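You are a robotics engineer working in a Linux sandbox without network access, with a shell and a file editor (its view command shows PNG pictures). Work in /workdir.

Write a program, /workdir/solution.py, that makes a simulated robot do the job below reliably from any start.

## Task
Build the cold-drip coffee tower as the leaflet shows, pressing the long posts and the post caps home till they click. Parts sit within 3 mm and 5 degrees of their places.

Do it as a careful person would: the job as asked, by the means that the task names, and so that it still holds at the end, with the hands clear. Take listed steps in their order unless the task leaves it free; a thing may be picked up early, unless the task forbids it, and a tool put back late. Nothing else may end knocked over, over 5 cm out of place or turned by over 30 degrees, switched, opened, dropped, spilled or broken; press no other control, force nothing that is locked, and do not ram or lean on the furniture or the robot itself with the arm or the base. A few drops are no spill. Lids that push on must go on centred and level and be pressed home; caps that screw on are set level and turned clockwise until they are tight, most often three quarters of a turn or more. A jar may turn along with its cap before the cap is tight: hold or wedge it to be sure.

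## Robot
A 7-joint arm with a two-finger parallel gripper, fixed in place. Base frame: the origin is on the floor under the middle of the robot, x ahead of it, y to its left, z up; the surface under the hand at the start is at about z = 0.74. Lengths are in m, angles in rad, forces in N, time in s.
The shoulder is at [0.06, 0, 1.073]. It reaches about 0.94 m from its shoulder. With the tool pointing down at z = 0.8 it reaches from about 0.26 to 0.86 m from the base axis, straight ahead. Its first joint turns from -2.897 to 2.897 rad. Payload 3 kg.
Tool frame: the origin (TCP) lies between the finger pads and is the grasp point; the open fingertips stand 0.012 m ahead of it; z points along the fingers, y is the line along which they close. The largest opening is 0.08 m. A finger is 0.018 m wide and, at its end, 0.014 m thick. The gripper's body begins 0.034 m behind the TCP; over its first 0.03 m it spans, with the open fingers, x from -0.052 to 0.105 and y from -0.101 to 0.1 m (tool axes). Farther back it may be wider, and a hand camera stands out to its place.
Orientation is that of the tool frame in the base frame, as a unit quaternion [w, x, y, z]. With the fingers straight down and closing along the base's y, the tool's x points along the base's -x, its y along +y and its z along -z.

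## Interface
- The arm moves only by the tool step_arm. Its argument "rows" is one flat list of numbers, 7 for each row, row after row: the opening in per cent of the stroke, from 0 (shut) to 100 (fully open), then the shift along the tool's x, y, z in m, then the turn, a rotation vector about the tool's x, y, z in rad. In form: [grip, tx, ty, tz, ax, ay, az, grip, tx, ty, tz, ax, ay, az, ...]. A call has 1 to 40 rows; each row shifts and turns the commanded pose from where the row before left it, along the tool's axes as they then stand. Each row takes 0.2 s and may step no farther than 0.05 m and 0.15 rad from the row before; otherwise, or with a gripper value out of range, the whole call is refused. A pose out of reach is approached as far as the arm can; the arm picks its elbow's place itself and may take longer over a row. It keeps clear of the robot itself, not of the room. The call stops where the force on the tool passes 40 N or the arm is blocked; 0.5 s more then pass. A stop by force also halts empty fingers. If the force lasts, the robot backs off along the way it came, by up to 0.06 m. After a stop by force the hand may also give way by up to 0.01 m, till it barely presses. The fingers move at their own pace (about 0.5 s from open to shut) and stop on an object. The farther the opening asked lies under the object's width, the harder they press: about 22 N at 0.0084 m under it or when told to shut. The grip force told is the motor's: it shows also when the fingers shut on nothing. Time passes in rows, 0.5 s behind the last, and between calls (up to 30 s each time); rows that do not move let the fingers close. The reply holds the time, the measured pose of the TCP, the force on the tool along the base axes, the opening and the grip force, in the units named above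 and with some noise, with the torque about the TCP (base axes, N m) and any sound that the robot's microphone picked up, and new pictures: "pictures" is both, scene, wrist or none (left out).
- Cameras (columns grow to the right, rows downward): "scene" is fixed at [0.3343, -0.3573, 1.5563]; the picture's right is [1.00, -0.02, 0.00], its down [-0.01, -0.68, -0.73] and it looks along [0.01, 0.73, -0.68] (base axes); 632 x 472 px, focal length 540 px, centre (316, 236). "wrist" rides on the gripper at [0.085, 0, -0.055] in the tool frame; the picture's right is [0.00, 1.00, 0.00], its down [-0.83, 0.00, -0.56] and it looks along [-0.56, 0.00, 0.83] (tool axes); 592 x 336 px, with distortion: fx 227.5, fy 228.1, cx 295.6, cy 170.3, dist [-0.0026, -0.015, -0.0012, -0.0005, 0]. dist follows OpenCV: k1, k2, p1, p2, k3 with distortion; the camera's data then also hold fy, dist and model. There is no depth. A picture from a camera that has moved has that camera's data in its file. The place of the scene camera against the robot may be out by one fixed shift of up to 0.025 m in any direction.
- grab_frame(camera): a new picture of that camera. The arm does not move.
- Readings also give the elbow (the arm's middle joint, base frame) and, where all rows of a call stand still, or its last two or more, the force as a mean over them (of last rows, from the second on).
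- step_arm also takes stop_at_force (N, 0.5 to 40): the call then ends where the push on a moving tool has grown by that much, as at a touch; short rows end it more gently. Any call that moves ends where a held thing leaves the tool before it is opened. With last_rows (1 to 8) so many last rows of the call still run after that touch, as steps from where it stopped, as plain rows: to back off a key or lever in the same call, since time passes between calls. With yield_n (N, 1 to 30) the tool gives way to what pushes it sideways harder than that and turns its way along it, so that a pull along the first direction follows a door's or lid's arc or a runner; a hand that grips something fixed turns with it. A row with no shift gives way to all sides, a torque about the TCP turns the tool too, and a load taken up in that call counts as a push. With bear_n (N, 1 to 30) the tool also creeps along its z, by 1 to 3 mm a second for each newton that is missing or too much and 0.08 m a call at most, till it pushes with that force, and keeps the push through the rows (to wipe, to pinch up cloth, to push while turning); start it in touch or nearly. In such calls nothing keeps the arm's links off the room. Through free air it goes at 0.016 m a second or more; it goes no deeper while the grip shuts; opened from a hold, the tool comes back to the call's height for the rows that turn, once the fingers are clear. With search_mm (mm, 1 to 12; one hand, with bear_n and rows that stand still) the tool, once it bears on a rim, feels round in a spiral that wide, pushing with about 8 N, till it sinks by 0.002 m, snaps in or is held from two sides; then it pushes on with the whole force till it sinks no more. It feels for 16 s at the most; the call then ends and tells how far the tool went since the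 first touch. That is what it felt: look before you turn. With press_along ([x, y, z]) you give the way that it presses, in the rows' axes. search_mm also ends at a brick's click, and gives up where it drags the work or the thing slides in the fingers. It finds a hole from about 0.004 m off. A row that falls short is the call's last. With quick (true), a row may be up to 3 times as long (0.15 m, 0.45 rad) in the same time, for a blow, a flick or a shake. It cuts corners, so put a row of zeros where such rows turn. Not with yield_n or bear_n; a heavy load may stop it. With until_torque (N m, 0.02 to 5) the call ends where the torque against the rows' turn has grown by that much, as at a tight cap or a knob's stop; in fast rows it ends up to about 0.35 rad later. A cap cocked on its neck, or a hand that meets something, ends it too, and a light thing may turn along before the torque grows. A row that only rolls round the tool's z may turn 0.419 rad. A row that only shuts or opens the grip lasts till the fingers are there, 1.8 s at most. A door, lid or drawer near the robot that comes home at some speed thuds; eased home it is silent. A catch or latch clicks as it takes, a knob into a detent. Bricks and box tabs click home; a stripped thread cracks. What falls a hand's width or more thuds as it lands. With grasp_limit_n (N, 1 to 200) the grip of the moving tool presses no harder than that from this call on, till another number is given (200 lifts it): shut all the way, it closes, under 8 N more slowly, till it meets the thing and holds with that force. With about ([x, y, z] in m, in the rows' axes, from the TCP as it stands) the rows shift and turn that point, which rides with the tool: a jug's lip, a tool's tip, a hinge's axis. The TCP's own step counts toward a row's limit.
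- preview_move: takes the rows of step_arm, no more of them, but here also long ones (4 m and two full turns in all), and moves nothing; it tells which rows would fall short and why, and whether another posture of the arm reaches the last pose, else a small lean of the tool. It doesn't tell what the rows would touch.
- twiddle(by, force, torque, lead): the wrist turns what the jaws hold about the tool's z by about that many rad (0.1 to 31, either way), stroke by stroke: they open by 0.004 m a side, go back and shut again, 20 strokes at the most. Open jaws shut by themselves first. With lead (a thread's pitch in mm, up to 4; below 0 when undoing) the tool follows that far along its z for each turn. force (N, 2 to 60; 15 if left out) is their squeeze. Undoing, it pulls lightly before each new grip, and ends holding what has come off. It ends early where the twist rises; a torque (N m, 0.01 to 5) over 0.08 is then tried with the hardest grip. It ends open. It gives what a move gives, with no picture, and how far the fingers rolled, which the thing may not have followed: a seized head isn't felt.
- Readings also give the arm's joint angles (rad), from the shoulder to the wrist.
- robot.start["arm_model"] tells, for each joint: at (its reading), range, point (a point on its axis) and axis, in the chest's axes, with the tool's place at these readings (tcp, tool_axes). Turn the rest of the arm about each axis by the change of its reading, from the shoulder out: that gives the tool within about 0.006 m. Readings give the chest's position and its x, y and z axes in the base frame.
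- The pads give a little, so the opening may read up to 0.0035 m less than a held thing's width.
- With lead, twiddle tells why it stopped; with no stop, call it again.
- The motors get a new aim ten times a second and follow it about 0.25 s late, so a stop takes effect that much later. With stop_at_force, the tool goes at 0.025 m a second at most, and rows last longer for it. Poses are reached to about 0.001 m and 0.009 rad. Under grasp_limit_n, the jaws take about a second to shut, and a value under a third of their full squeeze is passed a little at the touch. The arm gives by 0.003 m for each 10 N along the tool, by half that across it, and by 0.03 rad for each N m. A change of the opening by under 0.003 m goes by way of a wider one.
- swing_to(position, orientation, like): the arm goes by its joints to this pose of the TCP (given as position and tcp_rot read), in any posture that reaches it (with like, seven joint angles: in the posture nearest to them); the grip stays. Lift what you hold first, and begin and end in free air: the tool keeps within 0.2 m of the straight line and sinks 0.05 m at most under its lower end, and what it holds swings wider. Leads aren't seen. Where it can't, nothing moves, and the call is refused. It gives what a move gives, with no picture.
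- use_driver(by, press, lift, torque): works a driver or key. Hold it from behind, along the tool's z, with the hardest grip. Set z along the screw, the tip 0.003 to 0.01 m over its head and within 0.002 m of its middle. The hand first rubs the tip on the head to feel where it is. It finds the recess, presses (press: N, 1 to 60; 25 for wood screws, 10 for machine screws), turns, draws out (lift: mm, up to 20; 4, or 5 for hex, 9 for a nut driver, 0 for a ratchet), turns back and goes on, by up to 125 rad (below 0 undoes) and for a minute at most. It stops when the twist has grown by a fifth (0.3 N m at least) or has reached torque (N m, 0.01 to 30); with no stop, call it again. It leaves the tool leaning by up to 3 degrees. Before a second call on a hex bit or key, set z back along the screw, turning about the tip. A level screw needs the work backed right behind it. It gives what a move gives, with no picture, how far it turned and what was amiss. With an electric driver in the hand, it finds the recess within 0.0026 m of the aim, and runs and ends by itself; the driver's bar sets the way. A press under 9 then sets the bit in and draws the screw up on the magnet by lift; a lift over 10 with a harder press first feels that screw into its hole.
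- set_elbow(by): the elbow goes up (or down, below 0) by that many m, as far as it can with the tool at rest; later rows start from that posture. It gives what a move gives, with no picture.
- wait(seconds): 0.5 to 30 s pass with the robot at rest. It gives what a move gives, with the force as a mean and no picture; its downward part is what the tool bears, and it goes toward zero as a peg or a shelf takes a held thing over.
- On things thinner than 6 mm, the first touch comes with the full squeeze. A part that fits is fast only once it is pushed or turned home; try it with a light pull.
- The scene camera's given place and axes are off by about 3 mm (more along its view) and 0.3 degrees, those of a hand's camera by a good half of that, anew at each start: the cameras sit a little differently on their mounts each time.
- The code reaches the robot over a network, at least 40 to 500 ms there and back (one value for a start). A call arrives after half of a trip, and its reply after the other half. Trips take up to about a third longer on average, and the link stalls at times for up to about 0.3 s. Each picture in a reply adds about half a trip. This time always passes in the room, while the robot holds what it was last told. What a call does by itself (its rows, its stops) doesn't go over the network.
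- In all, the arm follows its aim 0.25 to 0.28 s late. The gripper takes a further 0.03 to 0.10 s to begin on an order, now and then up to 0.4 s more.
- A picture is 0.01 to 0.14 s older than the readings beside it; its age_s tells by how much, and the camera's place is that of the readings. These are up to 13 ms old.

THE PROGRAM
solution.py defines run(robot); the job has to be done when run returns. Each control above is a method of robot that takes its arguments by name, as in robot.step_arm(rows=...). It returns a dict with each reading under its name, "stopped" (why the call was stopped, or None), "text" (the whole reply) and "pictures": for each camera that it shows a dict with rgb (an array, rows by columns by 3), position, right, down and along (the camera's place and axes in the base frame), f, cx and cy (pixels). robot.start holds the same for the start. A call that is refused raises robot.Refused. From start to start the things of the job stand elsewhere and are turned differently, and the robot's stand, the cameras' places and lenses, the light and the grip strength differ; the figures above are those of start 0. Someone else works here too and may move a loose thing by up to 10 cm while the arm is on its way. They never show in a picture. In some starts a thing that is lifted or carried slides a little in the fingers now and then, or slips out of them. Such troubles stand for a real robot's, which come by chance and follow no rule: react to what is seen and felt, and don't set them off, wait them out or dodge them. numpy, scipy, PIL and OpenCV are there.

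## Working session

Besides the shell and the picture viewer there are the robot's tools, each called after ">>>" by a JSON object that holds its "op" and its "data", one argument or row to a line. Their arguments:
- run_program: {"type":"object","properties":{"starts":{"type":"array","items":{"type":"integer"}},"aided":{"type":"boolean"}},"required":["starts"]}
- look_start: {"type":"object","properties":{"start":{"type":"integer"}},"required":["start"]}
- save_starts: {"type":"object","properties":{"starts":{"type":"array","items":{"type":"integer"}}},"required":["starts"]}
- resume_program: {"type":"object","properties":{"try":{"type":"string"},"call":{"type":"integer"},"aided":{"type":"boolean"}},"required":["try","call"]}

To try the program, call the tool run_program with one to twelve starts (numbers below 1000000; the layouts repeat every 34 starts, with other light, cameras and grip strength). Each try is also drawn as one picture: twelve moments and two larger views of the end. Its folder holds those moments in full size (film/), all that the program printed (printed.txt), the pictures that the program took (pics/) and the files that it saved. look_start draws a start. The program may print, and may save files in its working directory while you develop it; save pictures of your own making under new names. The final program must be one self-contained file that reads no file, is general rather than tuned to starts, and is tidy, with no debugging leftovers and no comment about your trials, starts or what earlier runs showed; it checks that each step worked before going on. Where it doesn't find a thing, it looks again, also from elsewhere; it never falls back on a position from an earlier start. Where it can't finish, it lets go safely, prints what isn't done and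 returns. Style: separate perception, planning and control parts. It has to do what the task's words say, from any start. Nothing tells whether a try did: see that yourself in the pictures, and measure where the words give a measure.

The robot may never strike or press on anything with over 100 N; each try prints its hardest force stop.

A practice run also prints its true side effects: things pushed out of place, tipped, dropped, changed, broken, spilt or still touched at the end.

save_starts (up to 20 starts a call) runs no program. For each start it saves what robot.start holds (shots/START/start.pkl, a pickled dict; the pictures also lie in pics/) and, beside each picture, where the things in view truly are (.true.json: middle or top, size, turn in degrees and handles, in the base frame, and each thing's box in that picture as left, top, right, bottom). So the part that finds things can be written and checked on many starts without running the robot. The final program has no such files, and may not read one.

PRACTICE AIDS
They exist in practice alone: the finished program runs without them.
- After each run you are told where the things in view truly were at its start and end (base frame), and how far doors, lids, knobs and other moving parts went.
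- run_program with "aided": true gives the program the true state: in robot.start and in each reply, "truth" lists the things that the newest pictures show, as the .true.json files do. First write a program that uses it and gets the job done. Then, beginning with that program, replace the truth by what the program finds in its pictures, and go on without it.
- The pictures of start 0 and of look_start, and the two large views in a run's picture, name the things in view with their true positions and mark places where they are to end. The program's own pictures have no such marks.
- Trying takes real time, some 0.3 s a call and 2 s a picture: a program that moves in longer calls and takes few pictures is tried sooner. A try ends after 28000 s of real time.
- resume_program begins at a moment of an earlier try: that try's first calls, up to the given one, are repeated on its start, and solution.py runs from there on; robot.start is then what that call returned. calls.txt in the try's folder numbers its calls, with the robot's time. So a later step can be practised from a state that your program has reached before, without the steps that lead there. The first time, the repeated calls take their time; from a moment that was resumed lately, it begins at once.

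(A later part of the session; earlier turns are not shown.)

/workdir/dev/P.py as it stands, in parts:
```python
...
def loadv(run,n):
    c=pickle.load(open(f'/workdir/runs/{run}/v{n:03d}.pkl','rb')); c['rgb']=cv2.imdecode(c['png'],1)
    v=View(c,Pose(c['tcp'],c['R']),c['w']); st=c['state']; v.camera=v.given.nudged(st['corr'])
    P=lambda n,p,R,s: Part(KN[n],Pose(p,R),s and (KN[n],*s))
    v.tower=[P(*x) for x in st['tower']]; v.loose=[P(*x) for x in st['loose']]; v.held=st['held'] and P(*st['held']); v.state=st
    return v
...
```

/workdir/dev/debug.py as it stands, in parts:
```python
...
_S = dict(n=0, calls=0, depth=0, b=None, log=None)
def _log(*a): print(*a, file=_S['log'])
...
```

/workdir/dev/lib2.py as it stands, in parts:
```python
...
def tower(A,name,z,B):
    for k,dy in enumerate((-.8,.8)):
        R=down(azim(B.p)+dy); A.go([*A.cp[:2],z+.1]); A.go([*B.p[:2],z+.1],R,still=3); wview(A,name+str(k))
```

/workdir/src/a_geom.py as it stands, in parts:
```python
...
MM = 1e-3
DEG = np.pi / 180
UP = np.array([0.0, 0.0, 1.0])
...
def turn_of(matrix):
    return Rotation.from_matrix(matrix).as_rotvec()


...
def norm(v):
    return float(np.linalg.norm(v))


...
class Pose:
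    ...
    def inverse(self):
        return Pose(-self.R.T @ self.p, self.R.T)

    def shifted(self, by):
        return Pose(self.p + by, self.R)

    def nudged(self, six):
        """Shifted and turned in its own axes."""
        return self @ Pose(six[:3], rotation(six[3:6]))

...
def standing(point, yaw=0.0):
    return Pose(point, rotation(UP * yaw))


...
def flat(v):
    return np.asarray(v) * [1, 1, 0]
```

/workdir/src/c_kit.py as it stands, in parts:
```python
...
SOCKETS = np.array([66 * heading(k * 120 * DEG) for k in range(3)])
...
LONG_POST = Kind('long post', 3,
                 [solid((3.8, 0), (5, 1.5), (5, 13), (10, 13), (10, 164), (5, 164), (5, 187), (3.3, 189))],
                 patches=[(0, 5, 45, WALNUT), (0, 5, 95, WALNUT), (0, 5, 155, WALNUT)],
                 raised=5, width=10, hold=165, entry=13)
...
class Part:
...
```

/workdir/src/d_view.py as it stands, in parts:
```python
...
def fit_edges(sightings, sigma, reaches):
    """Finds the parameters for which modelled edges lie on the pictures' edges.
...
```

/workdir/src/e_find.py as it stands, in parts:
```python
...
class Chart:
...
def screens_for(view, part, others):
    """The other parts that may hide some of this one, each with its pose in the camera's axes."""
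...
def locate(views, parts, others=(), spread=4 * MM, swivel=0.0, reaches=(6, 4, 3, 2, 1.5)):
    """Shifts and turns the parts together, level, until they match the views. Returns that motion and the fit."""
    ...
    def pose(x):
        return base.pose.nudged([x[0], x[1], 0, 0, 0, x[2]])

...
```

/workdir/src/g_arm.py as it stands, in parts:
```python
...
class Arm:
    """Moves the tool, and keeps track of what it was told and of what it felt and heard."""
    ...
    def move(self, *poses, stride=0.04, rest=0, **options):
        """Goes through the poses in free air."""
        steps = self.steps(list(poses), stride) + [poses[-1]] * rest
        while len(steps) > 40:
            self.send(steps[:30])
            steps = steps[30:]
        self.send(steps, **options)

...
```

```bash
cd /workdir; cat src/f_plan.py; cat dev/debug.py dev/mk.sh dev/resume.py dev/P.py
```

```text
# ============================================================== planning

SHOULDER = np.array([0.06, 0.0, 1.073])
UPPER_ARM, FOREARM, LONGEST_REACH = 0.3266, 0.3928, 0.712
WRIST_TURN = (-100 * DEG, 195 * DEG)
FINGERTIP, FINGER_HALF_WIDTH = 12 * MM, 9 * MM
RING_GRIP = 56.2 * MM


def polar(radius, angle, z):
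    return flat(SHOULDER) + radius * heading(angle) + z * UP


def azimuth(point):
    return float(np.arctan2(point[1] - SHOULDER[1], point[0] - SHOULDER[0]))


def outreach(point):
    return norm(flat(point - SHOULDER))


def attitude(tool):
    """The hand's yaw, counted from straight away from the shoulder, and its pitch."""
    yaw = np.arctan2(-tool.R[0, 1], tool.R[1, 1])
    middle = np.mean(WRIST_TURN)
    return middle + wrap(yaw - azimuth(tool.p) - middle), float(np.arcsin(tool.axis @ heading(yaw)))


def arm_joints(tool):
    """Where the wrist and the elbow are, with the elbow up."""
    behind = tool.p - 0.207 * tool.axis
    outward = unit(flat(behind - SHOULDER))
    wrist = behind - 0.088 * unit(outward - tool.axis * (outward @ tool.axis))
    span = min(norm(wrist - SHOULDER), LONGEST_REACH)
    along = (UPPER_ARM ** 2 - FOREARM ** 2 + span ** 2) / (2 * span)
    line = unit(wrist - SHOULDER)
    return wrist, SHOULDER + along * line + np.sqrt(max(UPPER_ARM ** 2 - along ** 2, 0)) * unit(UP - line * line[2])


def headroom(tool):
    """How far the arm can raise the tool from this pose; below zero if it has to be lower, or cannot be taken."""
    wrist, elbow = arm_joints(tool)
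    bend = np.cross(unit(wrist - elbow), tool.axis) @ heading(azimuth(wrist) + np.pi / 2)
    across, up = outreach(wrist), wrist[2] - SHOULDER[2]
    if bend < -0.25 or across < 0.13 or across > LONGEST_REACH:
        return -1.0
    half = np.sqrt(LONGEST_REACH ** 2 - across ** 2)
    return half - up if up > -half else -1.0


def lattice(xs, ys, zs, radius=0):
    return np.array([(x, y, z, radius) for x in xs for y in ys for z in zs]) * MM


# The hand as balls (x, y, z, radius) in the tool's axes: body, black box, camera, bracket and last link.
HAND = np.vstack([lattice((-20, 0, 20), np.linspace(-101, 101, 19), (-34,)),
                  lattice((-24, 24), np.linspace(-101, 101, 9), (-65, -95)),
                  lattice((-52, -36), (-16, 0, 16), (-43, -78)),
                  lattice((72, 88, 105), (-12, 0, 12), (-47, -78)),
                  lattice((50,), (0,), (-85,), 12),
                  lattice((0,), (0,), (-140, -175, -210, -245), 52)])


def fingers(opening):
    return np.vstack([lattice((-9, 9), side * (opening / MM / 2 + np.array(thickness)), (z,))
                      for side in (-1, 1) for z, thickness in ((12, (0, 14)), (-6, (17,)), (-22, (26,)))])


def carried(kind, grasp):
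    """The underside of a held part as balls in the tool's axes. grasp is the part's pose in those axes."""
    rim = [kind.radius * heading(angle) for angle in np.arange(16) * np.pi / 8]
    return np.c_[grasp([0 * UP, *rim]), np.zeros(17)]


def placed(balls, tool):
    return np.c_[tool(balls[:, :3]), balls[:, 3]]


def robot_balls(tool):
    """The hand, the wrist and the forearm as balls in the room."""
    wrist, elbow = arm_joints(tool)
    forearm, side = unit(elbow - wrist), heading(azimuth(wrist) + np.pi / 2)
    limb = [wrist + back * forearm + across * side for back in (0, 0.08, 0.16, 0.24) for across in (-0.07, 0, 0.07)]
    return np.vstack([placed(HAND, tool), np.c_[limb, np.full(len(limb), 0.06)]])


def columns_of(parts):
    """Parts as upright columns (x, y, top, radius) that enclose them."""
    columns = [np.zeros((0, 4))]
    for part in parts:
        corners = np.vstack([lathe.corners for lathe in part.kind.lathes if not lathe.hollow])
        outer = [(r, z) for r, z in corners if np.sum((corners[:, 0] >= r) & (corners[:, 1] >= z)) == 1]
        columns.append([(*part.pose(UP * z), r) for r, z in outer])
    return np.vstack(columns)


def obstacles(bench, without=None):
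    """Everything on the table as columns."""
    columns = [columns_of([part for part in bench.parts if part is not without]), bench.clutter]
    if bench.rack:
        columns.append(np.c_[bench.rack(RACK_TOP * MM), np.full(len(RACK_TOP), 22 * MM)])
    return np.vstack(columns)


def gaps(balls, columns):
    """For each ball and column: how far the ball's middle is beside the column, and how far above it."""
    beside = np.hypot(balls[:, :1] - columns[:, 0], balls[:, 1:2] - columns[:, 1]) - columns[:, 3]
    return beside.clip(0), balls[:, 2:3] - columns[:, 2]


def clearances(balls, columns):
    beside, above = gaps(balls, columns)
    return (np.hypot(beside, above.clip(0)) - balls[:, 3:]).min(0)


def rise_needed(balls, columns, margin):
    beside, above = gaps(balls, columns)
    bulge = (balls[:, 3:] + margin) ** 2 - beside ** 2
    return float(np.max(np.where(bulge > 0, np.sqrt(bulge.clip(0)) - above, 0), initial=0))


def route(start, goal, columns, load):
    """Poses that lead up from start, over everything, and down to goal; None if the arm cannot go high enough.

    load is what hangs under the hand, as balls in the tool's axes.
    """
    (turn, pitch), (last_turn, last_pitch) = attitude(start), attitude(goal)
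    count = int(max(norm(flat(goal.p - start.p)) / 0.025, abs(last_turn - turn) / 0.12, abs(last_pitch - pitch) / 0.1)) + 2
    for margin in (0.035, 0.02):
        for pull in (0.0, 0.05, 0.1, 0.2):
            poses = [start]
            for share in np.linspace(0, 1, count)[1:-1]:
                point = start.p + share * (goal.p - start.p)
                least = min(0.32, outreach(start.p), outreach(goal.p))
                radius = max(outreach(point) - pull * np.sin(np.pi * share), least)
                poses.append(Pose(polar(radius, azimuth(point), point[2]),
                                  hand_down(azimuth(point) + turn + share * (last_turn - turn),
                                            pitch + share * (last_pitch - pitch))))
            poses.append(goal)
            lowest = np.array([pose.p[2] + rise_needed(np.vstack([robot_balls(pose), placed(load, pose)]), columns, margin)
                               for pose in poses])
            highest = np.array([pose.p[2] + headroom(pose) for pose in poses])
            heights = np.minimum(lowest.max(), highest)
            if np.all(heights >= ndimage.maximum_filter1d(lowest, 3) - 5 * MM):
                return [pose.shifted(UP * (z - pose.p[2])) for pose, z in zip(poses, heights)] + [goal]
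    return None


@dataclass
class Grip:
    """How the hand stands to an upright part. A shelf is held by its ring, on one side or the other."""
    yaw: float
    pitch: float
    side: int = 0

    def on(self, kind, foot):
        R = hand_down(self.yaw, self.pitch)
        lift = kind.hold * MM + FINGERTIP * np.cos(self.pitch) + FINGER_HALF_WIDTH * abs(np.sin(self.pitch))
        return Pose(foot + lift * UP + self.side * RING_GRIP * R[:, 1], R)


def grip_cost(kind, foot, grip, others, opening, rise):
    """How awkward and how tight a grip on a part at that place is; infinite if it cannot be had.

    The hand has to be able to rise that far from it, and then far enough to take the part over its neighbours.
    """
    tool = grip.on(kind, foot)
    turn, room = attitude(tool)[0], headroom(tool)
    if room < rise or not WRIST_TURN[0] <= turn <= WRIST_TURN[1]:
        return np.inf
    own = columns_of([Part(kind, Pose(foot))])
    table = [(foot[0], foot[1], TABLE, 2.0)]
    body, tips = robot_balls(tool), placed(fingers(opening), tool.shifted(5 * MM * UP))
    clear = np.concatenate([np.minimum(clearances(body, others), clearances(tips, others)),
                            clearances(body, np.vstack([own, table]))]) - 10 * MM * abs(grip.pitch)
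    load = placed(carried(kind, tool.inverse() @ Pose(foot)), tool)
    if clear.min() < 2 * MM or room < rise_needed(np.vstack([body, load]), others, 0.02):
        return np.inf
    tight = 8 * np.sort(np.exp(-clear / (7 * MM)))[-5:].sum()
    stretched = np.exp((norm(arm_joints(tool)[0] - SHOULDER) - LONGEST_REACH) / 0.01)
    return tight + stretched + (turn / np.pi) ** 2 + (grip.pitch / (20 * DEG)) ** 2


YAWS = np.arange(36) * 10 * DEG
PITCHES = np.array([0, 10, -10, 20, -20, 27, -27, 34, -34, 42, -42]) * DEG
JAW_GAP, RELEASE_GAP, HOVER = 9 * MM, 4 * MM, 12 * MM


@dataclass
class Transfer:
    """A part, where it is to go, and the grips at both ends."""
    part: Part
    goal: Pose
    take: Grip
    put: Grip
    cost: float


def transfers(part, goal, columns):
    """The best way to move a part to a goal for each pitch of the hand. columns are all the other things."""
    kind = part.kind
    ends = [(pose, columns[np.hypot(*(columns[:, :2] - pose.p[:2]).T) < 0.45], kind.width * MM + 2 * gap, rise)
            for pose, gap, rise in ((part.pose, JAW_GAP, 0.04), (goal, RELEASE_GAP, kind.entry * MM + HOVER))]
    turns = np.arange(len(YAWS))
    allowed = (turns[:, None] - turns) % (len(YAWS) // 3) == 0 if kind is SHELF else True
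    found = []
    for pitch in PITCHES:
        if found and 2 * (pitch / (20 * DEG)) ** 2 > min(way.cost for way in found) + 1:
            break
        for side in (-1, 1) if kind is SHELF else (0,):
            take, put = ([grip_cost(kind, pose.p, Grip(pose.yaw + yaw, pitch, side), near, opening, rise) for yaw in YAWS]
                         for pose, near, opening, rise in ends)
            costs = np.where(allowed, np.add.outer(take, put), np.inf)
            i, j = np.unravel_index(np.argmin(costs), costs.shape)
            if np.isfinite(costs[i, j]):
                way = Transfer(part, goal, Grip(part.pose.yaw + YAWS[i], pitch, side),
                               Grip(goal.yaw + YAWS[j], pitch, side), costs[i, j])
                start, end = way.take.on(kind, part.pose.p), way.put.on(kind, goal.p)
                if route(start, end, columns, carried(kind, start.inverse() @ part.pose)):
                    found.append(way)
    return found


def seats(step, tower):
    """The free places in the tower for the part of this step, the farthest first."""
    guides = [part.pose for part in tower if part.kind is step.guide]
    yaw = tower[0].pose.yaw
    if step.kind is SHELF:
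        places = [np.mean([post.p for post in guides], 0)]
        yaw += np.mean([wrap(np.arctan2(*(post.p - places[0])[1::-1]) - yaw, 120 * DEG) for post in guides])
    else:
        places = guides[-1](SOCKETS * MM) if step.socket else [guides[-1].p]
    poses = [standing(flat(place) + (TABLE + step.height * MM) * UP, yaw) for place in places]
    return sorted((pose for pose in poses if not any(part.kind is step.kind and norm(part.pose.p - pose.p) < 0.02
                                                     for part in tower)), key=lambda pose: -outreach(pose.p))


def best_transfer(part, goals, bench):
    columns = obstacles(bench, part)
    for goal in goals:
        ways = transfers(part, goal, columns)
        if ways:
            return min(ways, key=lambda way: way.cost)
    return None


def plan_step(step, bench):
    """How to do a step, or None. Parts near the tower go first, since it hinders the hand more as it grows."""
    goals = [goal.shifted(step.drop * MM * UP) for goal in seats(step, bench.tower)]
    parts = sorted((part for part in bench.loose if part.kind is step.kind),
                   key=lambda part: norm(part.pose.p - bench.tower[0].pose.p))
    return next(filter(None, (best_transfer(part, goals, bench) for part in parts)), None)


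def stranded(steps, bench):
    """The parts that the hand could not bring to the tower from where they stand when their turn comes."""
    future, found = copy(bench), []
    for step in steps:
        way = plan_step(step, future)
        part = way.part if way else next((part for part in future.loose if part.kind is step.kind), None)
        if part and not way:
            found.append(part)
        future.loose = [other for other in future.loose if other is not part]
        future.tower = future.tower + [Part(step.kind, seats(step, future.tower)[0])]
    return found


def free_spots(part, bench):
    """Clear places within easy reach, the best first. They lie between places where parts stood, so on the table."""
    columns = obstacles(bench, part)
    spots = [a + share * (b - a) for a in bench.spots for b in bench.spots for share in (0.2, 0.35, 0.5)]
    room = gaps(np.c_[spots, np.zeros(len(spots))], columns)[0].min(1) - part.kind.radius
    merit = [min(free, 0.06) - 0.2 * abs(outreach(spot) - 0.52) + min(norm(spot - bench.tower[0].pose.p), 0.28)
             if free > 0.015 else -1 for spot, free in zip(spots, room)]
    best = []
    for i in np.argsort(merit)[::-1]:
        if merit[i] > 0 and len(best) < 6 and all(norm(spots[i] - pose.p) > 0.04 for pose in best):
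            best.append(standing(spots[i], part.pose.yaw))
    return best


def within_reach(pose):
    """The pose, or one nearer to the robot if the arm cannot stretch that far."""
    while headroom(pose) < 0 and outreach(pose.p) > 0.5:
        pose = pose.shifted(-0.01 * heading(azimuth(pose.p)))
    return pose


def survey_poses(base, turned=0.0):
    """Rows of places from which the hand camera sees the whole table round the base, the outer row last."""
    rows = [(0.33, -10, (-36, 0, 36)), (np.clip(outreach(base) - 0.1, 0.42, 0.55), 0, (45, 15, -15, -45)),
            (min(outreach(base) + 0.08, 0.72), 0, (-44, -22, 0, 22, 44))]
    return [[Pose(polar(radius, azimuth(base) + turn * DEG, TABLE + 0.32),
                  hand_down(azimuth(base) + turn * DEG + turned, pitch * DEG))
             for turn in turns] for radius, pitch, turns in rows]


def poses_round(point, height):
    """Three poses from which the hand camera sees a point, each from another side."""
    poses = []
    for turn in (20, -95, 135):
        yaw = azimuth(point) + turn * DEG
        spot = point - 0.03 * heading(yaw)
        poses.append(Pose(polar(max(outreach(spot), 0.3), azimuth(spot), TABLE + height), hand_down(azimuth(spot) + turn * DEG)))
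    return poses


# ---- development logging
import pickle as _pk, sys as _sys, time as _time, traceback as _tb, functools as _ft
np.set_printoptions(precision=1, suppress=True, linewidth=200)
_S = dict(n=0, calls=0, depth=0, b=None, log=None)
def _log(*a): print(*a, file=_S['log'])
def _wrap(owner, name, after):
    get = (lambda: owner[name]) if isinstance(owner, dict) else (lambda: getattr(owner, name))
    f = get()
    def g(*a, **k):
        r = f(*a, **k); after(r, *a, **k); return r
    owner.__setitem__(name, g) if isinstance(owner, dict) else setattr(owner, name, g)
def _state(b):
    P = lambda p: (p.kind.name, p.pose.p, p.pose.R, p.slot and p.slot[1:])
    return dict(tower=[P(p) for p in b.bench.tower], loose=[P(p) for p in b.bench.loose], held=b.held and P(b.held), clutter=b.bench.clutter, corr=b.correction,
                rack=b.bench.rack and (b.bench.rack.p, b.bench.rack.R), spots=b.bench.spots, slots=[(k.name, u, v) for k, u, v in b.slots], heard=list(b.arm.heard))
def _view(v, b, *a):
    p = dict(b.arm.reply['pictures']['wrist']); p['png'] = cv2.imencode('.png', p.pop('rgb'))[1]
    v.n = _S['n']; _S['n'] += 1
    _pk.dump(dict(p, tcp=b.arm.tool.p, R=b.arm.tool.R, w=b.arm.opening, state=_state(b), call=_S['calls']), open(f'v{v.n:03d}.pkl', 'wb'))
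_wrap(Builder, 'view', _view)
_note = Arm.note
def _n(self, reply):
    n = len(self.heard); _note(self, reply); _S['calls'] += 1
    if self.heard[n:]: _log('      HEARD', self.heard[n:], 'call', _S['calls'] - 1, 'F', self.force)
    if reply['stopped'] and 'as was asked' not in reply['text'] or 'out of reach' in reply['text']: _log('      STOP call', _S['calls'] - 1, [l for l in reply['text'].splitlines() if l.split(':')[0] not in ('t', 'position', 'tcp_rot', 'torque', 'elbow', 'chest position', 'chest axes')])
Arm.note = _n
def _loc(r, views, parts, *a, **k):
    if len(views) == 1: _log(f'    v{getattr(views[0], "n", -1)} locate', parts[0].kind.name if len(parts) == 1 else f'tower{len(parts)}', r[1].x * 1e3, 'sup %.2f n %d' % (r[1].support, r[1].count))
_wrap(globals(), 'locate', _loc)
_wrap(globals(), 'fit_in_hand', lambda r, v, kind, g, sp, *a: _log(f'    v{v.n} inhand', 'firm' if sp[2] < .001 else 'slid', r[1].x * 1e3, 'foot', (r[0].p - g.p) * 1e3, 'sup %.2f n %d w %.1f' % (r[1].support, r[1].count, v.opening * 1e3)))
def _corr(r, arm, pose, share=1.0): _S.setdefault('res', []).append('%.1f/%.0f' % (norm((pose.p - arm.tool.p) * [1, 1, .5]) * 1e3, norm(turn_of(pose.R @ arm.tool.R.T)) * 1e3))
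_wrap(Arm, 'correct', _corr)
_wrap(Arm, 'settle_at', lambda *a: _log('    settle', *_S.pop('res', [])))
_wrap(globals(), 'calibrate', lambda r, *a: _log('calibrate', r[0] * 1e3, 'base', r[1].p * 1e3, 'sup %.2f' % r[2].support))
def _feel(r, arm, shift, force, *a, **k):
    b = _S['b']
    if r or (b.held and shift[2] < 0 and force != 5):
        _log('    feel %.0f mm %.1f N' % (shift[2] * 1e3, force), 'touch' if r else 'free', 'F', arm.force, 'w %.1f' % (arm.opening * 1e3), 'foot', ((arm.tool @ b.held.pose).p - [0, 0, TABLE]) * 1e3 if b.held else '-')
_wrap(Arm, 'feel', _feel)
_take = Builder.take
def _t(b, way):
    _pk.dump(_state(b), open(f'state{_S["calls"] - 1:03d}.pkl', 'wb'))
    a, c = way.take.on(way.part.kind, way.part.pose.p), way.put.on(way.part.kind, way.goal.p)
    _log(f'TAKE {way.part.kind.name} call {_S["calls"] - 1} t {b.arm.reply["t"]:.0f} at', way.part.pose.p[:2] * 1e3, 'pitch %.0f turn %.0f->%.0f side %d cost %.1f goal' % (way.take.pitch / DEG, attitude(a)[0] / DEG, attitude(c)[0] / DEG, way.take.side, way.cost), (way.goal.p - [0, 0, TABLE]) * 1e3)
    return _take(b, way)
Builder.take = _t
_wrap(Bench, 'take_in', lambda r, bench, chart, *a, **k: _log('take_in', len(chart.views), 'views; missing', [k.name for k in bench.missing()]))
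_ti = Trouble.__init__
def _tinit(self, *a):
    _ti(self, *a); _log('  TROUBLE', a, 'call', _S['calls'] - 1)
Trouble.__init__ = _tinit
_wrap(Builder, '__init__', lambda r, b, robot: _S.update(b=b))
_run = run
def run(robot):
    _S['log'] = open('log.txt', 'w', buffering=1); t = _time.process_time()
    try: _run(robot)
    except Exception: _log(_tb.format_exc()); raise
    finally:
        _pk.dump(_state(_S['b']), open('state_end.pkl', 'wb')); _log('END cpu %.0f s, t %.0f, tower %d' % (_time.process_time() - t, _S['b'].arm.reply['t'], len(_S['b'].bench.tower)))
#!/bin/bash
cd /workdir; cat src/*.py dev/debug.py $@ > solution.py; python -c "import solution" && echo built
"usage: resume.py state.pkl  -> builds a solution.py that restores that state and carries on"
import sys,base64,subprocess
blob=base64.b64encode(open(sys.argv[1],'rb').read()).decode()
open('/tmp/resume_part.py','w').write(f'''
import base64 as _b64
def _restore(b):
    d=_pk.loads(_b64.b64decode("{blob}")); KN={{k.name:k for k in KINDS}}
    P=lambda n,p,R,s: Part(KN[n],Pose(p,R),s and (KN[n],*s))
    b.bench.tower=[P(*x) for x in d['tower']]; b.bench.loose=[P(*x) for x in d['loose']]; b.bench.clutter=d['clutter']; b.correction=d['corr']
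    b.bench.rack=Pose(*d['rack']); b.bench.spots=d['spots']; b.slots=[(KN[n],u,v) for n,u,v in d['slots']]; b.arm.heard=d['heard']
    b.arm.jaws=b.arm.opening
    del LEAFLET[:len(d['tower'])-1]
Builder.survey=_restore
''')
subprocess.run(['/workdir/dev/mk.sh','/tmp/resume_part.py'])
import pickle,sys,os
_src=''.join(open('/workdir/src/'+f).read() for f in sorted(os.listdir('/workdir/src')) if f.endswith('.py'))
exec(compile(_src,'all','exec'))
def load(f):
    c=pickle.load(open(f,'rb'))
    return View(c,Pose(c['tcp'],c['R']),c.get('w',.08)) if 'dist' in c else View(c)
def draw(view,traces,sc=3,pad=25,gam=.75):
    px=np.vstack([t.pixels for t in traces]); lo=np.maximum(px.min(0)-pad,0).astype(int); hi=(px.max(0)+pad).astype(int)
    im=np.clip((view.rgb/255)**gam*270,0,255).astype('uint8')[lo[1]:hi[1],lo[0]:hi[0],::-1]
    im=cv2.resize(im,None,fx=sc,fy=sc,interpolation=cv2.INTER_CUBIC)
    for t in traces:
        for i,p in enumerate(t.pixels):
            ok=t.found is None or (t.strength[i]>FAINT_EDGE and norm(t.found[i]-p)<1)
            cv2.circle(im,tuple(np.round(((p-lo+.5)*sc-.5)*16).astype(int)),16,(0,255,0) if ok else (0,0,255),-1,cv2.LINE_AA,4)
    return im
def tile(ims,cols,out='/workdir/view/a.png',maxw=1800):
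    h=max(i.shape[0] for i in ims);w=max(i.shape[1] for i in ims)
    ims=[cv2.copyMakeBorder(i,0,h-i.shape[0],0,w-i.shape[1],0) for i in ims]
    while len(ims)%cols: ims.append(ims[0]*0)
    m=np.vstack([np.hstack(ims[i:i+cols]) for i in range(0,len(ims),cols)])
    if m.shape[1]>maxw: m=cv2.resize(m,None,fx=maxw/m.shape[1],fy=maxw/m.shape[1],interpolation=cv2.INTER_AREA)
    cv2.imwrite(out,m)
np.set_printoptions(precision=2,suppress=True,linewidth=170)
import json
KN={k.name:k for k in KINDS}
def truth(s):
    T={}
    for f in ('scene','wrist'):
        for t in json.load(open(f'/workdir/shots/{s%34}/pics/000_{f}.true.json'))['things']:
            L=T.setdefault(t['name'],[]); P=standing([*t['centre'][:2],t['foot_top_z'][0]],t['yaw']*DEG)
            if all(norm(P.p-Q.p)>.005 for Q in L): L.append(P)
    return T
def fulltruth(s):
    T=truth(s); src=T.get('short post') or []
    yaw=(src or T['valve needle'])[0].yaw
    R=standing([0,0,0],yaw)
    if 'valve needle' in T: o=flat(T['valve needle'][0].p)-R([.109,0,0])
    else:
        m=sorted(src,key=lambda P:P.p@heading(yaw)); o=flat(m[1].p) if len(m)==3 else None
    if o is not None:
        f=lambda u,v,z:standing(o+R([u*MM,v*MM,0])+UP*z,yaw)
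        T['short post']=[f(u,0,.758) for u in(-56,0,56)]; T['long post']=[f(u,56,.745) for u in(-38,22,82)]; T['valve needle']=[f(109,0,.744)]
    return T
def loadv(run,n):
    c=pickle.load(open(f'/workdir/runs/{run}/v{n:03d}.pkl','rb')); c['rgb']=cv2.imdecode(c['png'],1)
    v=View(c,Pose(c['tcp'],c['R']),c['w']); st=c['state']; v.camera=v.given.nudged(st['corr'])
    P=lambda n,p,R,s: Part(KN[n],Pose(p,R),s and (KN[n],*s))
    v.tower=[P(*x) for x in st['tower']]; v.loose=[P(*x) for x in st['loose']]; v.held=st['held'] and P(*st['held']); v.state=st
    return v
def bgr(v): return v.rgb[...,::-1].astype('uint8').copy()
```

```bash
cd /workdir; for s in 3 13 6; do ls -la --time-style=full-iso runs/022_start$s/{v000.pkl,state_end.pkl}; done; cat runs/022_start3/log.txt
```

```text
-rw-r--r-- 1 agent agent   9339 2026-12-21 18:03:05.826514826 +0000 runs/022_start3/state_end.pkl
-rw-r--r-- 1 agent agent 260109 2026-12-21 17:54:52.767567904 +0000 runs/022_start3/v000.pkl
-rw-r--r-- 1 agent agent   9346 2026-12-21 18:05:45.339060843 +0000 runs/022_start13/state_end.pkl
-rw-r--r-- 1 agent agent 258194 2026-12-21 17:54:52.722447332 +0000 runs/022_start13/v000.pkl
-rw-r--r-- 1 agent agent   9219 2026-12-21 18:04:20.796833808 +0000 runs/022_start6/state_end.pkl
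-rw-r--r-- 1 agent agent 267786 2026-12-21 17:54:51.291816922 +0000 runs/022_start6/v000.pkl
calibrate [ 0.4  0.8 -2.3 -1.4 -2.8  0.5] base [545.4 414.7 740. ] sup 0.96
take_in 15 views; missing []
TAKE long post call 20 t 97 at [723.7 303.4] pitch 0 turn 78->-1 side 0 cost 1.5 goal [608.3 434.8   9.5]
    v20 locate long post [-0.3 -0.1  0. ] sup 0.87 n 85
    settle 0.6/3 1.5/7 0.3/3
    v21 inhand firm [-0.6  0.1  0.1  1.5 -1.7 -0. ] foot [-0.4 -0.3 -0.1] sup 0.97 n 75 w 9.3
    v21 inhand slid [ -0.2  -0.    0.5  -3.1 -16.3   0. ] foot [ 2.8 -0.4 -0.6] sup 0.76 n 79 w 9.3
    v22 inhand firm [-0.4  1.   0.1 -0.7 -2.5 -0. ] foot [-0.3 -0.8 -0.1] sup 0.97 n 76 w 9.3
    v22 inhand slid [-0.3  1.   0.4 -1.8 -3.4 -0. ] foot [ 0.  -0.8 -0.4] sup 0.97 n 76 w 9.3
    v22 locate tower base [-0.1  0.2  0.7] sup 0.96 n 126
    feel -7 mm 3.5 N free F [0.  0.2 0.2] w 9.3 foot [608.7 434.8  34.1]
    settle 1.0/6 0.8/6 0.7/8 0.7/8 0.3/6
      HEARD ['snap'] call 39 F [ 0.5  1.  -3. ]
    feel -21 mm 3.5 N touch F [ 0.5  1.  -3. ] w 9.3 foot [608.7 434.6   9.1]
    feel -5 mm 9.0 N free F [2.2 2.1 5.8] w 9.3 foot [608.9 434.6   9.1]
    v23 locate tower2 [ 0.2 -0.3 -1.9] sup 0.88 n 176
    v23 locate long post [-0.2 -0.2  0. ] sup 0.93 n 70
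TAKE long post call 43 t 172 at [755.6 252.5] pitch 0 turn -48->-9 side 0 cost 1.5 goal [496.7 459.1   9.5]
    v24 locate long post [0. 0. 0.] sup 0.85 n 84
    settle 1.2/6 0.9/5
    v25 inhand firm [ 1.1  0.   0.1 -0.6  0.9 -0. ] foot [-0.8 -0.5 -0.1] sup 0.90 n 78 w 9.3
    v25 inhand slid [ -0.8  -1.8   3.6 -17.7  20.2   0. ] foot [ 6.2 -2.  -3.6] sup 0.67 n 82 w 9.3
    v26 inhand firm [-0.1 -1.  -0.  -3.6  1.2 -0. ] foot [ 1.1 -1.3  0. ] sup 0.96 n 77 w 9.3
    v26 inhand slid [  0.5  -0.5  -0.4 -23.   34.3  -0. ] foot [ 7.1 -1.3  0.3] sup 0.84 n 81 w 9.3
    v26 locate tower2 [0.1 0.2 2.8] sup 0.94 n 299
    feel -8 mm 3.5 N free F [ 0.4  0.4 -1. ] w 9.3 foot [495.9 459.7  34.3]
    settle 0.6/5 0.2/2
      HEARD ['snap'] call 58 F [ 0.3  2.8 -1.1]
    feel -21 mm 3.5 N touch F [ 0.3  2.8 -1.1] w 9.3 foot [496.9 458.9   9. ]
    feel -5 mm 9.0 N free F [1.5 2.2 8.3] w 9.3 foot [496.8 459.4   9. ]
    v27 locate tower3 [-0.6  0.2  7. ] sup 0.92 n 333
    v27 locate long post [-0.3 -0.2 -0. ] sup 0.90 n 72
TAKE long post call 62 t 216 at [787.5 201.7] pitch 0 turn -3->22 side 0 cost 1.3 goal [531.6 350.4   9.5]
    v28 locate long post [ 0.3  0.  -0. ] sup 0.96 n 85
    settle 0.2/5
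    v29 inhand firm [ 0.4  0.3  0.  -1.   0.9  0. ] foot [-0.2 -0.2 -0. ] sup 0.97 n 77 w 9.2
    v29 inhand slid [  0.2  -0.3   0.5 -24.3   9.8  -0. ] foot [ 4.8 -0.1 -0.5] sup 0.84 n 79 w 9.2
    v30 inhand firm [-0.2 -0.6 -0.  -2.   0.4 -0. ] foot [ 1.  -0.1  0. ] sup 0.95 n 77 w 9.2
    v30 inhand slid [-0.1 -0.3 -0.3 -3.7  0.9 -0. ] foot [ 1.  -0.1  0.3] sup 0.95 n 77 w 9.2
    v30 locate tower3 [-0.  -0.  -5.2] sup 0.93 n 294
    feel -9 mm 3.5 N free F [-0.7 -0.6 -0.3] w 9.2 foot [533.  350.3  35.2]
    settle 1.0/2 1.0/2 0.7/2 0.7/7 0.7/2
      HEARD ['snap'] call 79 F [ 2.3  1.4 -2.1]
    feel -21 mm 3.5 N touch F [ 2.3  1.4 -2.1] w 9.2 foot [531.1 350.    9.2]
    feel -5 mm 9.0 N free F [ 0.9 -1.4  6. ] w 9.2 foot [531.4 350.3   9.1]
    v31 locate tower4 [ 0.3 -0.1  2.3] sup 0.92 n 351
    v31 locate long post [ 0.  -0.1 -0. ] sup 0.83 n 70
TAKE glass carafe call 83 t 262 at [408.2 180. ] pitch 0 turn 3->-23 side 0 cost 21.3 goal [545.3 414.9  17.4]
    v32 locate glass carafe [ 0.1  0.2 -0. ] sup 0.84 n 217
    settle 0.5/4 0.3/6
    v33 inhand firm [ 0.4 -0.6 -0.  -0.6 -1.5  0. ] foot [-0.2 -0.9  0. ] sup 0.81 n 211 w 50.7
    v33 inhand slid [ 0.5 -0.6 -0.2 -0.8 -1.5  0. ] foot [-0.3 -0.9  0.2] sup 0.79 n 211 w 50.7
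    v34 inhand firm [ 0.6  0.5  0.1  1.  -2.1  0. ] foot [-1.   0.1 -0.1] sup 0.91 n 211 w 50.7
    v34 inhand slid [ 0.3  0.3  0.4  1.6 -2.6  0. ] foot [-0.7  0.1 -0.4] sup 0.90 n 212 w 50.7
    v34 locate tower4 [-0.2 -0.2 -0.9] sup 0.84 n 318
    feel -149 mm 3.5 N free F [ 0.4  0.  -1.4] w 50.7 foot [543.2 415.8  32.7]
    settle 1.2/7 1.3/6 0.6/8 1.1/3 0.8/3
    feel -13 mm 3.5 N touch F [ 0.   1.2 -0.4] w 50.7 foot [544.8 415.3  17.4]
    v35 locate tower5 [ 0.1  0.2 -0.1] sup 0.73 n 713
    v35 locate glass carafe [-1.4  0.1 -0. ] sup 0.88 n 151
TAKE funnel lid call 104 t 312 at [298.2 414.5] pitch 0 turn 40->97 side 0 cost 18.8 goal [543.8 415.1 114.2]
    v36 locate funnel lid [-0.4  0.1  0. ] sup 1.00 n 135
    settle 1.3/4
    v37 inhand firm [-0.4  0.6  0.1 -1.   2.2  0. ] foot [-0.6  0.3 -0.1] sup 0.96 n 113 w 53.8
    v37 inhand slid [-0.2 -0.4  1.  -5.3  4.5 -0. ] foot [ 0.5  0.4 -1. ] sup 0.96 n 114 w 53.8
    v38 inhand firm [-0.8 -0.1  0.1 -0.8  1.5  0. ] foot [ 0.   0.9 -0.1] sup 0.96 n 113 w 53.8
    v38 inhand slid [-0.6 -1.2  1.  -5.7  2.7  0. ] foot [ 1.2  0.9 -1. ] sup 0.96 n 114 w 53.8
    v38 locate tower5 [-0.5 -0.4 -1.2] sup 0.78 n 633
    feel -34 mm 3.5 N free F [-0.2 -0.5 -1. ] w 53.8 foot [543.4 414.7 134.9]
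    settle 0.2/3 0.7/5 1.3/5 0.8/5 0.8/8
    feel -16 mm 3.5 N touch F [-0.3 -0.3  0.7] w 53.8 foot [543.  414.6 114.1]
    v39 locate tower6 [-0.2 -0.1 -0.1] sup 0.82 n 625
    v39 locate funnel lid [ 0.1 -0.4 -0. ] sup 0.98 n 111
TAKE round shelf call 124 t 360 at [359.  563.9] pitch 0 turn -47->-46 side 1 cost 0.6 goal [544.3 414.3 172. ]
    v40 locate round shelf [ 0.7 -0.1 -1.2] sup 0.96 n 472
    settle 0.7/5 0.7/8
    v41 inhand firm [-0.  -0.   0.4  0.1 -2.8 -4.4] foot [ 0.2 -0.  -0.3] sup 0.93 n 340 w 55.8
    v41 inhand slid [-0.   0.   0.5  0.8 -2.6 -4.3] foot [ 0.3  0.  -0.4] sup 0.94 n 339 w 55.8
    v42 inhand firm [ 0.2  0.   0.   0.8  0.9 -0.5] foot [-0.2  0.1 -0. ] sup 0.92 n 339 w 55.8
    v42 inhand slid [ 0.2  0.   0.1  0.9  1.  -0.6] foot [-0.2  0.1 -0. ] sup 0.92 n 339 w 55.8
    v42 locate tower6 [1.  0.4 0.3] sup 0.93 n 374
    settle 1.2/3 0.6/3 0.5/3
      HEARD ['pop'] call 139 F [ 0.  -0.4 -2. ]
    feel -33 mm 3.5 N touch F [ 0.  -0.4 -2. ] w 55.8 foot [546.9 415.  196.1]
    settle 1.1/4 0.8/4 0.6/6
    feel -33 mm 3.5 N touch F [-1.3  0.5 -1.3] w 55.8 foot [546.8 414.7 178. ]
  TROUBLE ('the round shelf does not go all the way down',) call 144
END cpu 72 s, t 410, tower 6
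```

```bash
cd /workdir; grep -n -A200 "TAKE round shelf" runs/022_start13/log.txt | grep -v "inhand slid"; echo ------; grep -A200 "TAKE round shelf" runs/022_start6/log.txt | grep -v "inhand slid"
```

```text
74:TAKE round shelf call 114 t 353 at [ 590.8 -294.6] pitch 0 turn -40->52 side 1 cost 0.6 goal [ 461.  -455.2  172. ]
75-    v40 locate round shelf [ 0.1 -0.3  0.3] sup 0.90 n 447
76-    settle 0.2/9 0.8/7
77-    v41 inhand firm [ 0.5 -0.6  0.3  0.6  2.4 13.3] foot [-0.8  0.7 -0.5] sup 0.92 n 340 w 55.8
79-    v42 inhand firm [ 1.   1.   0.  -1.1  2.5  0.5] foot [ 1.4 -0.2 -0.1] sup 0.95 n 343 w 55.8
81-    v42 locate tower6 [ 0.2 -0.2 -2.3] sup 0.82 n 373
82-    feel -0 mm 3.5 N free F [ 0.9 -0.2 -1.3] w 55.8 foot [ 462.  -456.8  209.3]
83-    settle 1.6/4 1.6/5 0.7/5 0.7/5 0.6/5
84-      HEARD ['pop'] call 132 F [0.8 0.6 0.7]
85-    feel -33 mm 3.5 N touch F [0.8 0.6 0.7] w 55.8 foot [ 460.5 -455.8  172.5]
86-    v43 locate tower7 [-0.5 -0.4  2.7] sup 0.88 n 541
87-    v43 locate round shelf [-0.   0.  -0.2] sup 0.93 n 409
88-TAKE grounds cylinder call 135 t 405 at [ 154.1 -411.8] pitch 0 turn -3->-14 side 0 cost 0.3 goal [ 460.7 -455.7  166.5]
89-    v44 locate grounds cylinder [ 0.3 -0.6 -0. ] sup 0.90 n 371
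90-    settle 0.7/9 0.8/8
91-    v45 inhand firm [ 0.3 -0.2  0.2  1.4 -4.7  0. ] foot [-0.2  0.6 -0.2] sup 0.90 n 396 w 54.6
93-    v46 inhand firm [-0.5  0.1  0.1 -2.8 -2.7 -0. ] foot [-0.  -0.3 -0.1] sup 0.81 n 396 w 54.6
95-    v46 locate tower7 [ 0.3 -0.8 -4.6] sup 0.89 n 401
96-    feel -8 mm 3.5 N free F [-0.1  0.3 -1.3] w 54.6 foot [ 461.  -456.7  196.1]
97-    settle 0.3/5 0.6/7
98-      HEARD ['snap'] call 150 F [0.  0.5 0.4]
99-    feel -26 mm 3.5 N touch F [0.  0.5 0.4] w 54.6 foot [ 460.6 -457.   166.4]
100-    v47 locate tower8 [-0.3  0.   6.7] sup 0.77 n 750
101-    v47 locate grounds cylinder [-0.4  0.2  0. ] sup 0.78 n 317
102-TAKE filter disc call 153 t 447 at [ 318.8 -222. ] pitch 0 turn 1->-4 side 0 cost 3.8 goal [ 460.4 -456.2  190.5]
103-    v48 locate filter disc [-2.8 -0.7 -0. ] sup 0.88 n 149
104-    settle 0.3/7
105-    v49 inhand firm [-0.1 -1.   0.   2.  -1.6 -0. ] foot [-0.5 -0.6 -0. ] sup 0.82 n 159 w 12.8
107-    v50 inhand firm [-0.3  0.6 -0.  -0.   2.8 -0. ] foot [0.7 0.2 0. ] sup 0.82 n 157 w 12.6
109-    v50 locate tower8 [ 0.3  0.  -0.7] sup 0.81 n 558
110-    feel -9 mm 3.5 N free F [-0.1 -0.4 -0.1] w 12.6 foot [ 460.7 -456.7  253. ]
111-    settle 0.2/3 1.0/10 0.2/8
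112-    feel -58 mm 3.5 N free F [-0.3  0.1 -0.6] w 12.5 foot [ 460.8 -456.7  187.6]
113-    v51 locate tower9 [ 0.  -0.3  2. ] sup 0.52 n 755
114-    v51 locate filter disc [-1.5  1.3 -0. ] sup 0.36 n 89
115-TAKE shower lid call 172 t 500 at [ 525.9 -163.8] pitch 0 turn 19->6 side 0 cost 2.6 goal [ 460.7 -456.5  234.5]
116-    v52 locate shower lid [ 0.2  2.  -0. ] sup 0.55 n 250
117-    settle 0.5/7
118-    v53 inhand firm [ 0.5 -0.9  0.  -1.2  0.  -0. ] foot [-0.5 -0.9 -0.1] sup 0.83 n 246 w 55.1
120-    v54 inhand firm [ 1.1  0.2  0.1  1.1 -2.6  0. ] foot [-1.1  0.2 -0.1] sup 0.67 n 242 w 55.1
122-    v54 locate tower9 [-0.   0.1 -3.3] sup 0.55 n 738
123-    feel -11 mm 3.5 N touch F [0.3 0.3 1.4] w 55.1 foot [ 461.3 -455.7  259.3]
124-  TROUBLE ('the shower lid met something on its way down',) call 185
125-END cpu 80 s, t 538, tower 9
------
TAKE round shelf call 116 t 316 at [294.9 547.9] pitch 0 turn -43->32 side 1 cost 0.7 goal [424.6 388.  172. ]
    v40 locate round shelf [-0.5  0.5  0.1] sup 0.90 n 439
    settle 0.1/3
    v41 inhand firm [-0.2  0.8  0.1 -4.   0.1  1.8] foot [ 0.3  0.7 -0.3] sup 0.95 n 329 w 55.6
    v42 inhand firm [-0.5 -1.  -0.1  1.4 -3.1 -3.1] foot [ 0.2 -1.1  0.2] sup 0.95 n 335 w 55.6
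    v42 locate tower6 [-0.1  0.5 -1.2] sup 0.89 n 386
    settle 0.6/8 0.6/5 0.6/5
      HEARD ['pop'] call 131 F [ 0.   0.1 -0.5]
    feel -33 mm 3.5 N touch F [ 0.   0.1 -0.5] w 55.6 foot [424.7 388.2 172.4]
    v43 locate tower7 [ 0.5 -0.2  2. ] sup 0.92 n 543
    v43 locate round shelf [0.1 0.  0.5] sup 0.96 n 405
TAKE grounds cylinder call 134 t 357 at [526.6   9.7] pitch 0 turn -1->-3 side 0 cost 0.4 goal [425.1 388.3 166.5]
    v44 locate grounds cylinder [-0.1  0.7  0. ] sup 0.95 n 369
    settle 0.7/2
    v45 inhand firm [ 0.   1.7  0.2 -6.3 -0.9 -0. ] foot [-0.1  1.3 -0.2] sup 0.94 n 391 w 54.1
    v46 inhand firm [ 0.  -0.6  0.3 -2.7 -1.4 -0. ] foot [-0.1 -0.8 -0.3] sup 0.82 n 392 w 54.1
    v46 locate tower7 [-0.1  0.4  0.5] sup 0.91 n 406
    feel -9 mm 3.5 N free F [ 0.6 -0.3 -0.6] w 54.1 foot [425.1 388.7 196.2]
    settle 1.3/8 0.5/9 1.2/5 0.7/5 1.0/5
      HEARD ['snap'] call 151 F [-0.8 -0.3 -0.4]
    feel -26 mm 3.5 N touch F [-0.8 -0.3 -0.4] w 54.1 foot [424.5 388.8 166.4]
    v47 locate tower8 [ 0.1 -0.3  0.2] sup 0.85 n 734
    v47 locate grounds cylinder [-0.4 -0.1 -0. ] sup 0.83 n 314
TAKE filter disc call 154 t 397 at [199.3 717.1] pitch 0 turn -9->-3 side 0 cost 3.8 goal [424.7 388.3 190.5]
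    v48 locate filter disc [-0.   0.3 -0. ] sup 0.76 n 148
    settle 1.0/3
    v49 inhand firm [0.7 0.1 0.  2.7 0.8 0. ] foot [-0.4 -0.5  0. ] sup 0.79 n 154 w 12.8
    v50 inhand firm [-0.3  0.2 -0.   0.2  1.3 -0. ] foot [-0.1  0.4  0. ] sup 0.83 n 150 w 12.8
    v50 locate tower8 [0.  0.2 2.5] sup 0.84 n 561
    feel -9 mm 3.5 N free F [-0.3 -0.4  0.8] w 12.8 foot [424.8 388.1 253.6]
    settle 0.6/1 0.8/3 0.4/3
    feel -58 mm 3.5 N free F [-0.3  1.7  0.3] w 12.8 foot [425.5 388.9 187.3]
    v51 locate tower9 [ 0.  -0.   1.1] sup 0.56 n 766
    v51 locate filter disc [-2.1 -1.4 -0. ] sup 0.40 n 86
TAKE shower lid call 173 t 442 at [141.4 410.1] pitch 0 turn 1->-3 side 0 cost 2.6 goal [424.8 388.4 234.5]
    feel -253 mm 5.0 N touch F [-0.2  0.4 -1.1] w 21.4 foot -
  TROUBLE ('the hand met something on its way down',) call 175
END cpu 78 s, t 461, tower 9
```

View /workdir/start0/pics/000_scene.png

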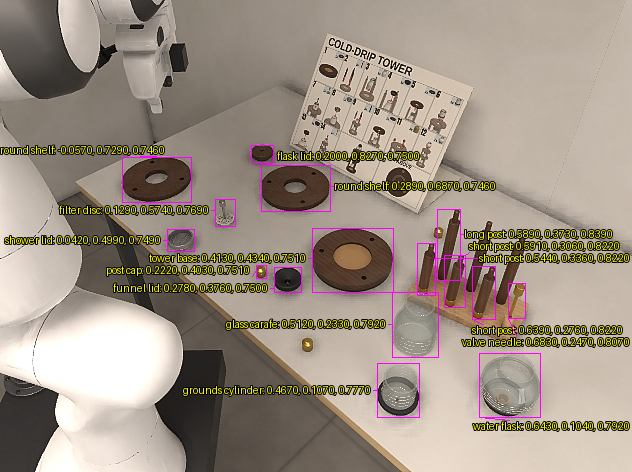

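```bash
cd /workdir; sed -n 126,136p runs/022_start6/calls.txt; cat > /tmp/exp.py <<'EOF'

def run(robot):
    _S['log'] = open('log.txt', 'w', buffering=1)
    arm = Arm(robot); arm.jaws = 0
    z0 = arm.tool.p.copy()
    for k in range(32):
        arm.move(arm.aim.shifted(-1.0 * MM * UP), rest=3)
        r = arm.reply
        _log(k, (arm.tool.p - z0) * 1e3, 'F', arm.force, 'T', np.array(r['torque']) * 1e3, arm.heard, 'rot', turn_of(arm.tool.R @ arm.aim.R.T) * 1e3)
        if arm.force[2] > 4: break
    _log(r['text'])
EOF
dev/mk.sh /tmp/exp.py
```

```text
126 344.4 s step_arm
127 345.2 s step_arm
128 347.6 s step_arm
129 348.6 s step_arm
130 349.6 s step_arm
131 353.7 s step_arm
132 354.7 s step_arm
133 356.5 s step_arm
134 357.3 s step_arm
135 362.5 s step_arm
136 368.9 s step_arm
built
```

>>> {"op": "resume_program", "data": {
  "try": "022_start6",
  "call": 130
}}

```text
start 6: the program ran to its end; ended at 391 s after 32 calls; force stops 0; side effects: none; picture: runs/023_start6/film.png
truly, at the start (base frame, m): tower base middle [0.424, 0.388, 0.751], turned 134.0 degrees; short post middle [0.649, 0.327, 0.822], turned -46.0 degrees; short post middle [0.688, 0.286, 0.822], turned -46.0 degrees; short post middle [0.727, 0.246, 0.822], turned -46.0 degrees; round shelf middle [0.294, 0.547, 0.746], turned -43.0 degrees; round shelf middle [0.045, 0.642, 0.746], turned -3.0 degrees; glass carafe middle [0.487, 0.194, 0.792], turned 63.0 degrees; funnel lid middle [0.241, 0.334, 0.75], turned -134.0 degrees; grounds cylinder middle [0.525, 0.01, 0.777], turned -64.0 degrees; filter disc middle [0.198, 0.716, 0.769], turned -133.0 degrees; shower lid middle [0.14, 0.41, 0.749], turned -56.0 degrees; water flask middle [0.691, 0.094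, 0.792], turned -150.0 degrees; flask lid middle [0.248, 0.777, 0.75], turned -83.0 degrees; valve needle middle [0.764, 0.208, 0.807], turned -46.0 degrees; long post middle [0.702, 0.353, 0.839], turned -46.0 degrees; post cap middle [0.186, 0.47, 0.751], turned 68.0 degrees
truly, at the end (base frame, m): tower base middle [0.424, 0.388, 0.751], turned 134.0 degrees; short post middle [0.649, 0.327, 0.822], turned -46.0 degrees; short post middle [0.688, 0.286, 0.822], turned -46.0 degrees; round shelf middle [0.293, 0.54, 0.746], turned -40.0 degrees; round shelf middle [0.045, 0.642, 0.746], turned -3.0 degrees; glass carafe middle [0.424, 0.387, 0.809], turned 16.0 degrees; funnel lid middle [0.241, 0.334, 0.75], turned -134.0 degrees; grounds cylinder middle [0.525, 0.01, 0.777], turned -64.0 degrees; filter disc middle [0.198, 0.716, 0.769], turned -133.0 degrees; shower lid middle [0.14, 0.41, 0.749], turned -56.0 degrees; flask lid middle [0.248, 0.777, 0.75], turned -83.0 degrees; long post middle [0.408, 0.453, 0.845], turned 23.0 degrees; post cap middle [0.186, 0.47, 0.751], turned 68.0 degrees; long post middle [0.487, 0.37, 0.844], turned -26.0 degrees; post cap middle [0.367, 0.255, 0.751], turned -137.0 degrees; long post middle [0.376, 0.342, 0.844], turned -30.0 degrees
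```

```bash
cd /workdir; cat > dev/lean.py <<'EOF'
from P import *
for run in sys.argv[1:]:
    vs=[loadv(run,n) for n in (31,32,33,34,35,36,38,39,42)]
    ref=vs[4]
    base=ref.tower[0]
    # refit base with all
    m,f=locate(vs,[base],ref.tower+ref.loose,2*MM,.02); bp=m@base.pose
    print(run,'base',bp.p*1e3,bp.yaw/DEG,f.support)
    for post in ref.tower[1:4]:
        sock=min(bp(SOCKETS*MM),key=lambda p:norm(flat(p-post.pose.p)))
        P0=standing(flat(sock)+UP*post.pose.p[2])
        S=[]
        for v in vs:
            others=[p for p in v.tower if norm(p.pose.p-post.pose.p)>.01]+v.loose+([Part(v.held.kind,v.tool@v.held.pose)] if v.held else [])
            S.append((v,LONG_POST.lathes,(lambda x,v=v:v.camera.inverse()@P0.nudged([x[0],x[1],x[4],x[2],x[3],0])),screens_for(v,post,others)))
        f=fit_edges(S,[.5*MM,.5*MM,.01,.01,1*MM],(6,4,3,2,1.5,1.5))
        top=P0.nudged([f.x[0],f.x[1],0,f.x[2],f.x[3],0])([0,0,.18])-P0([0,0,.18])
        print('  x',f.x*1e3,'top',top*1e3,'sup',round(f.support,2),f.count,f.spread*1e3)
EOF
cd dev; python lean.py 022_start3 022_start6 022_start13; cd ..; grep -l "pop" runs/*/printed.txt runs/*/log.txt 2>/dev/null
```

```text
022_start3 base [544.98 414.86 740.  ] 17.975562836477636 0.8446351931330472
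  x [-0.4  -0.31  0.33 -2.09 -0.08] top [-0.78 -0.37 -0.  ] sup 0.77 485 [0.18 0.24 1.93 1.13 0.15]
  x [ 0.18 -0.31  3.04 -1.9  -0.66] top [-0.16 -0.86 -0.  ] sup 0.8 448 [0.2  0.33 2.14 1.3  0.2 ]
  x [-0.14 -0.18  1.43  4.05 -0.33] top [ 0.59 -0.44 -0.  ] sup 0.83 532 [0.17 0.14 0.92 1.2  0.12]
022_start6 base [424.68 388.45 740.  ] 103.85804220941064 0.8852223816355811
  x [ 0.04 -0.23 -4.34 -1.57 -1.45] top [-0.24  0.55 -0.  ] sup 0.89 373 [0.15 0.22 1.48 1.15 0.19]
  x [-0.3   0.   -0.12  0.56 -0.99] top [-0.2   0.02 -0.  ] sup 0.88 506 [0.16 0.21 1.71 1.29 0.17]
  x [-0.28  0.18  2.17  3.58 -0.2 ] top [ 0.36 -0.21 -0.  ] sup 0.77 648 [0.13 0.15 1.08 0.97 0.11]
022_start13 base [ 461.45 -455.7   740.  ] 27.151981585023847 0.8554484803558191
  x [-0.29 -0.2  -3.84  1.06 -0.26] top [-0.1   0.49 -0.  ] sup 0.82 611 [0.21 0.14 1.02 1.65 0.12]
  x [-0.34 -0.28 -2.66 -1.83 -0.96] top [-0.67  0.2  -0.  ] sup 0.8 355 [0.28 0.24 1.72 1.95 0.16]
  x [-0.    0.38  7.26 -3.67 -0.39] top [-0.66 -0.93 -0.01] sup 0.78 665 [0.13 0.13 1.   0.92 0.14]
runs/013_start0/log.txt
runs/014_start0/log.txt
runs/015_start0/log.txt
runs/022_start13/log.txt
runs/022_start3/log.txt
runs/022_start6/log.txt
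```

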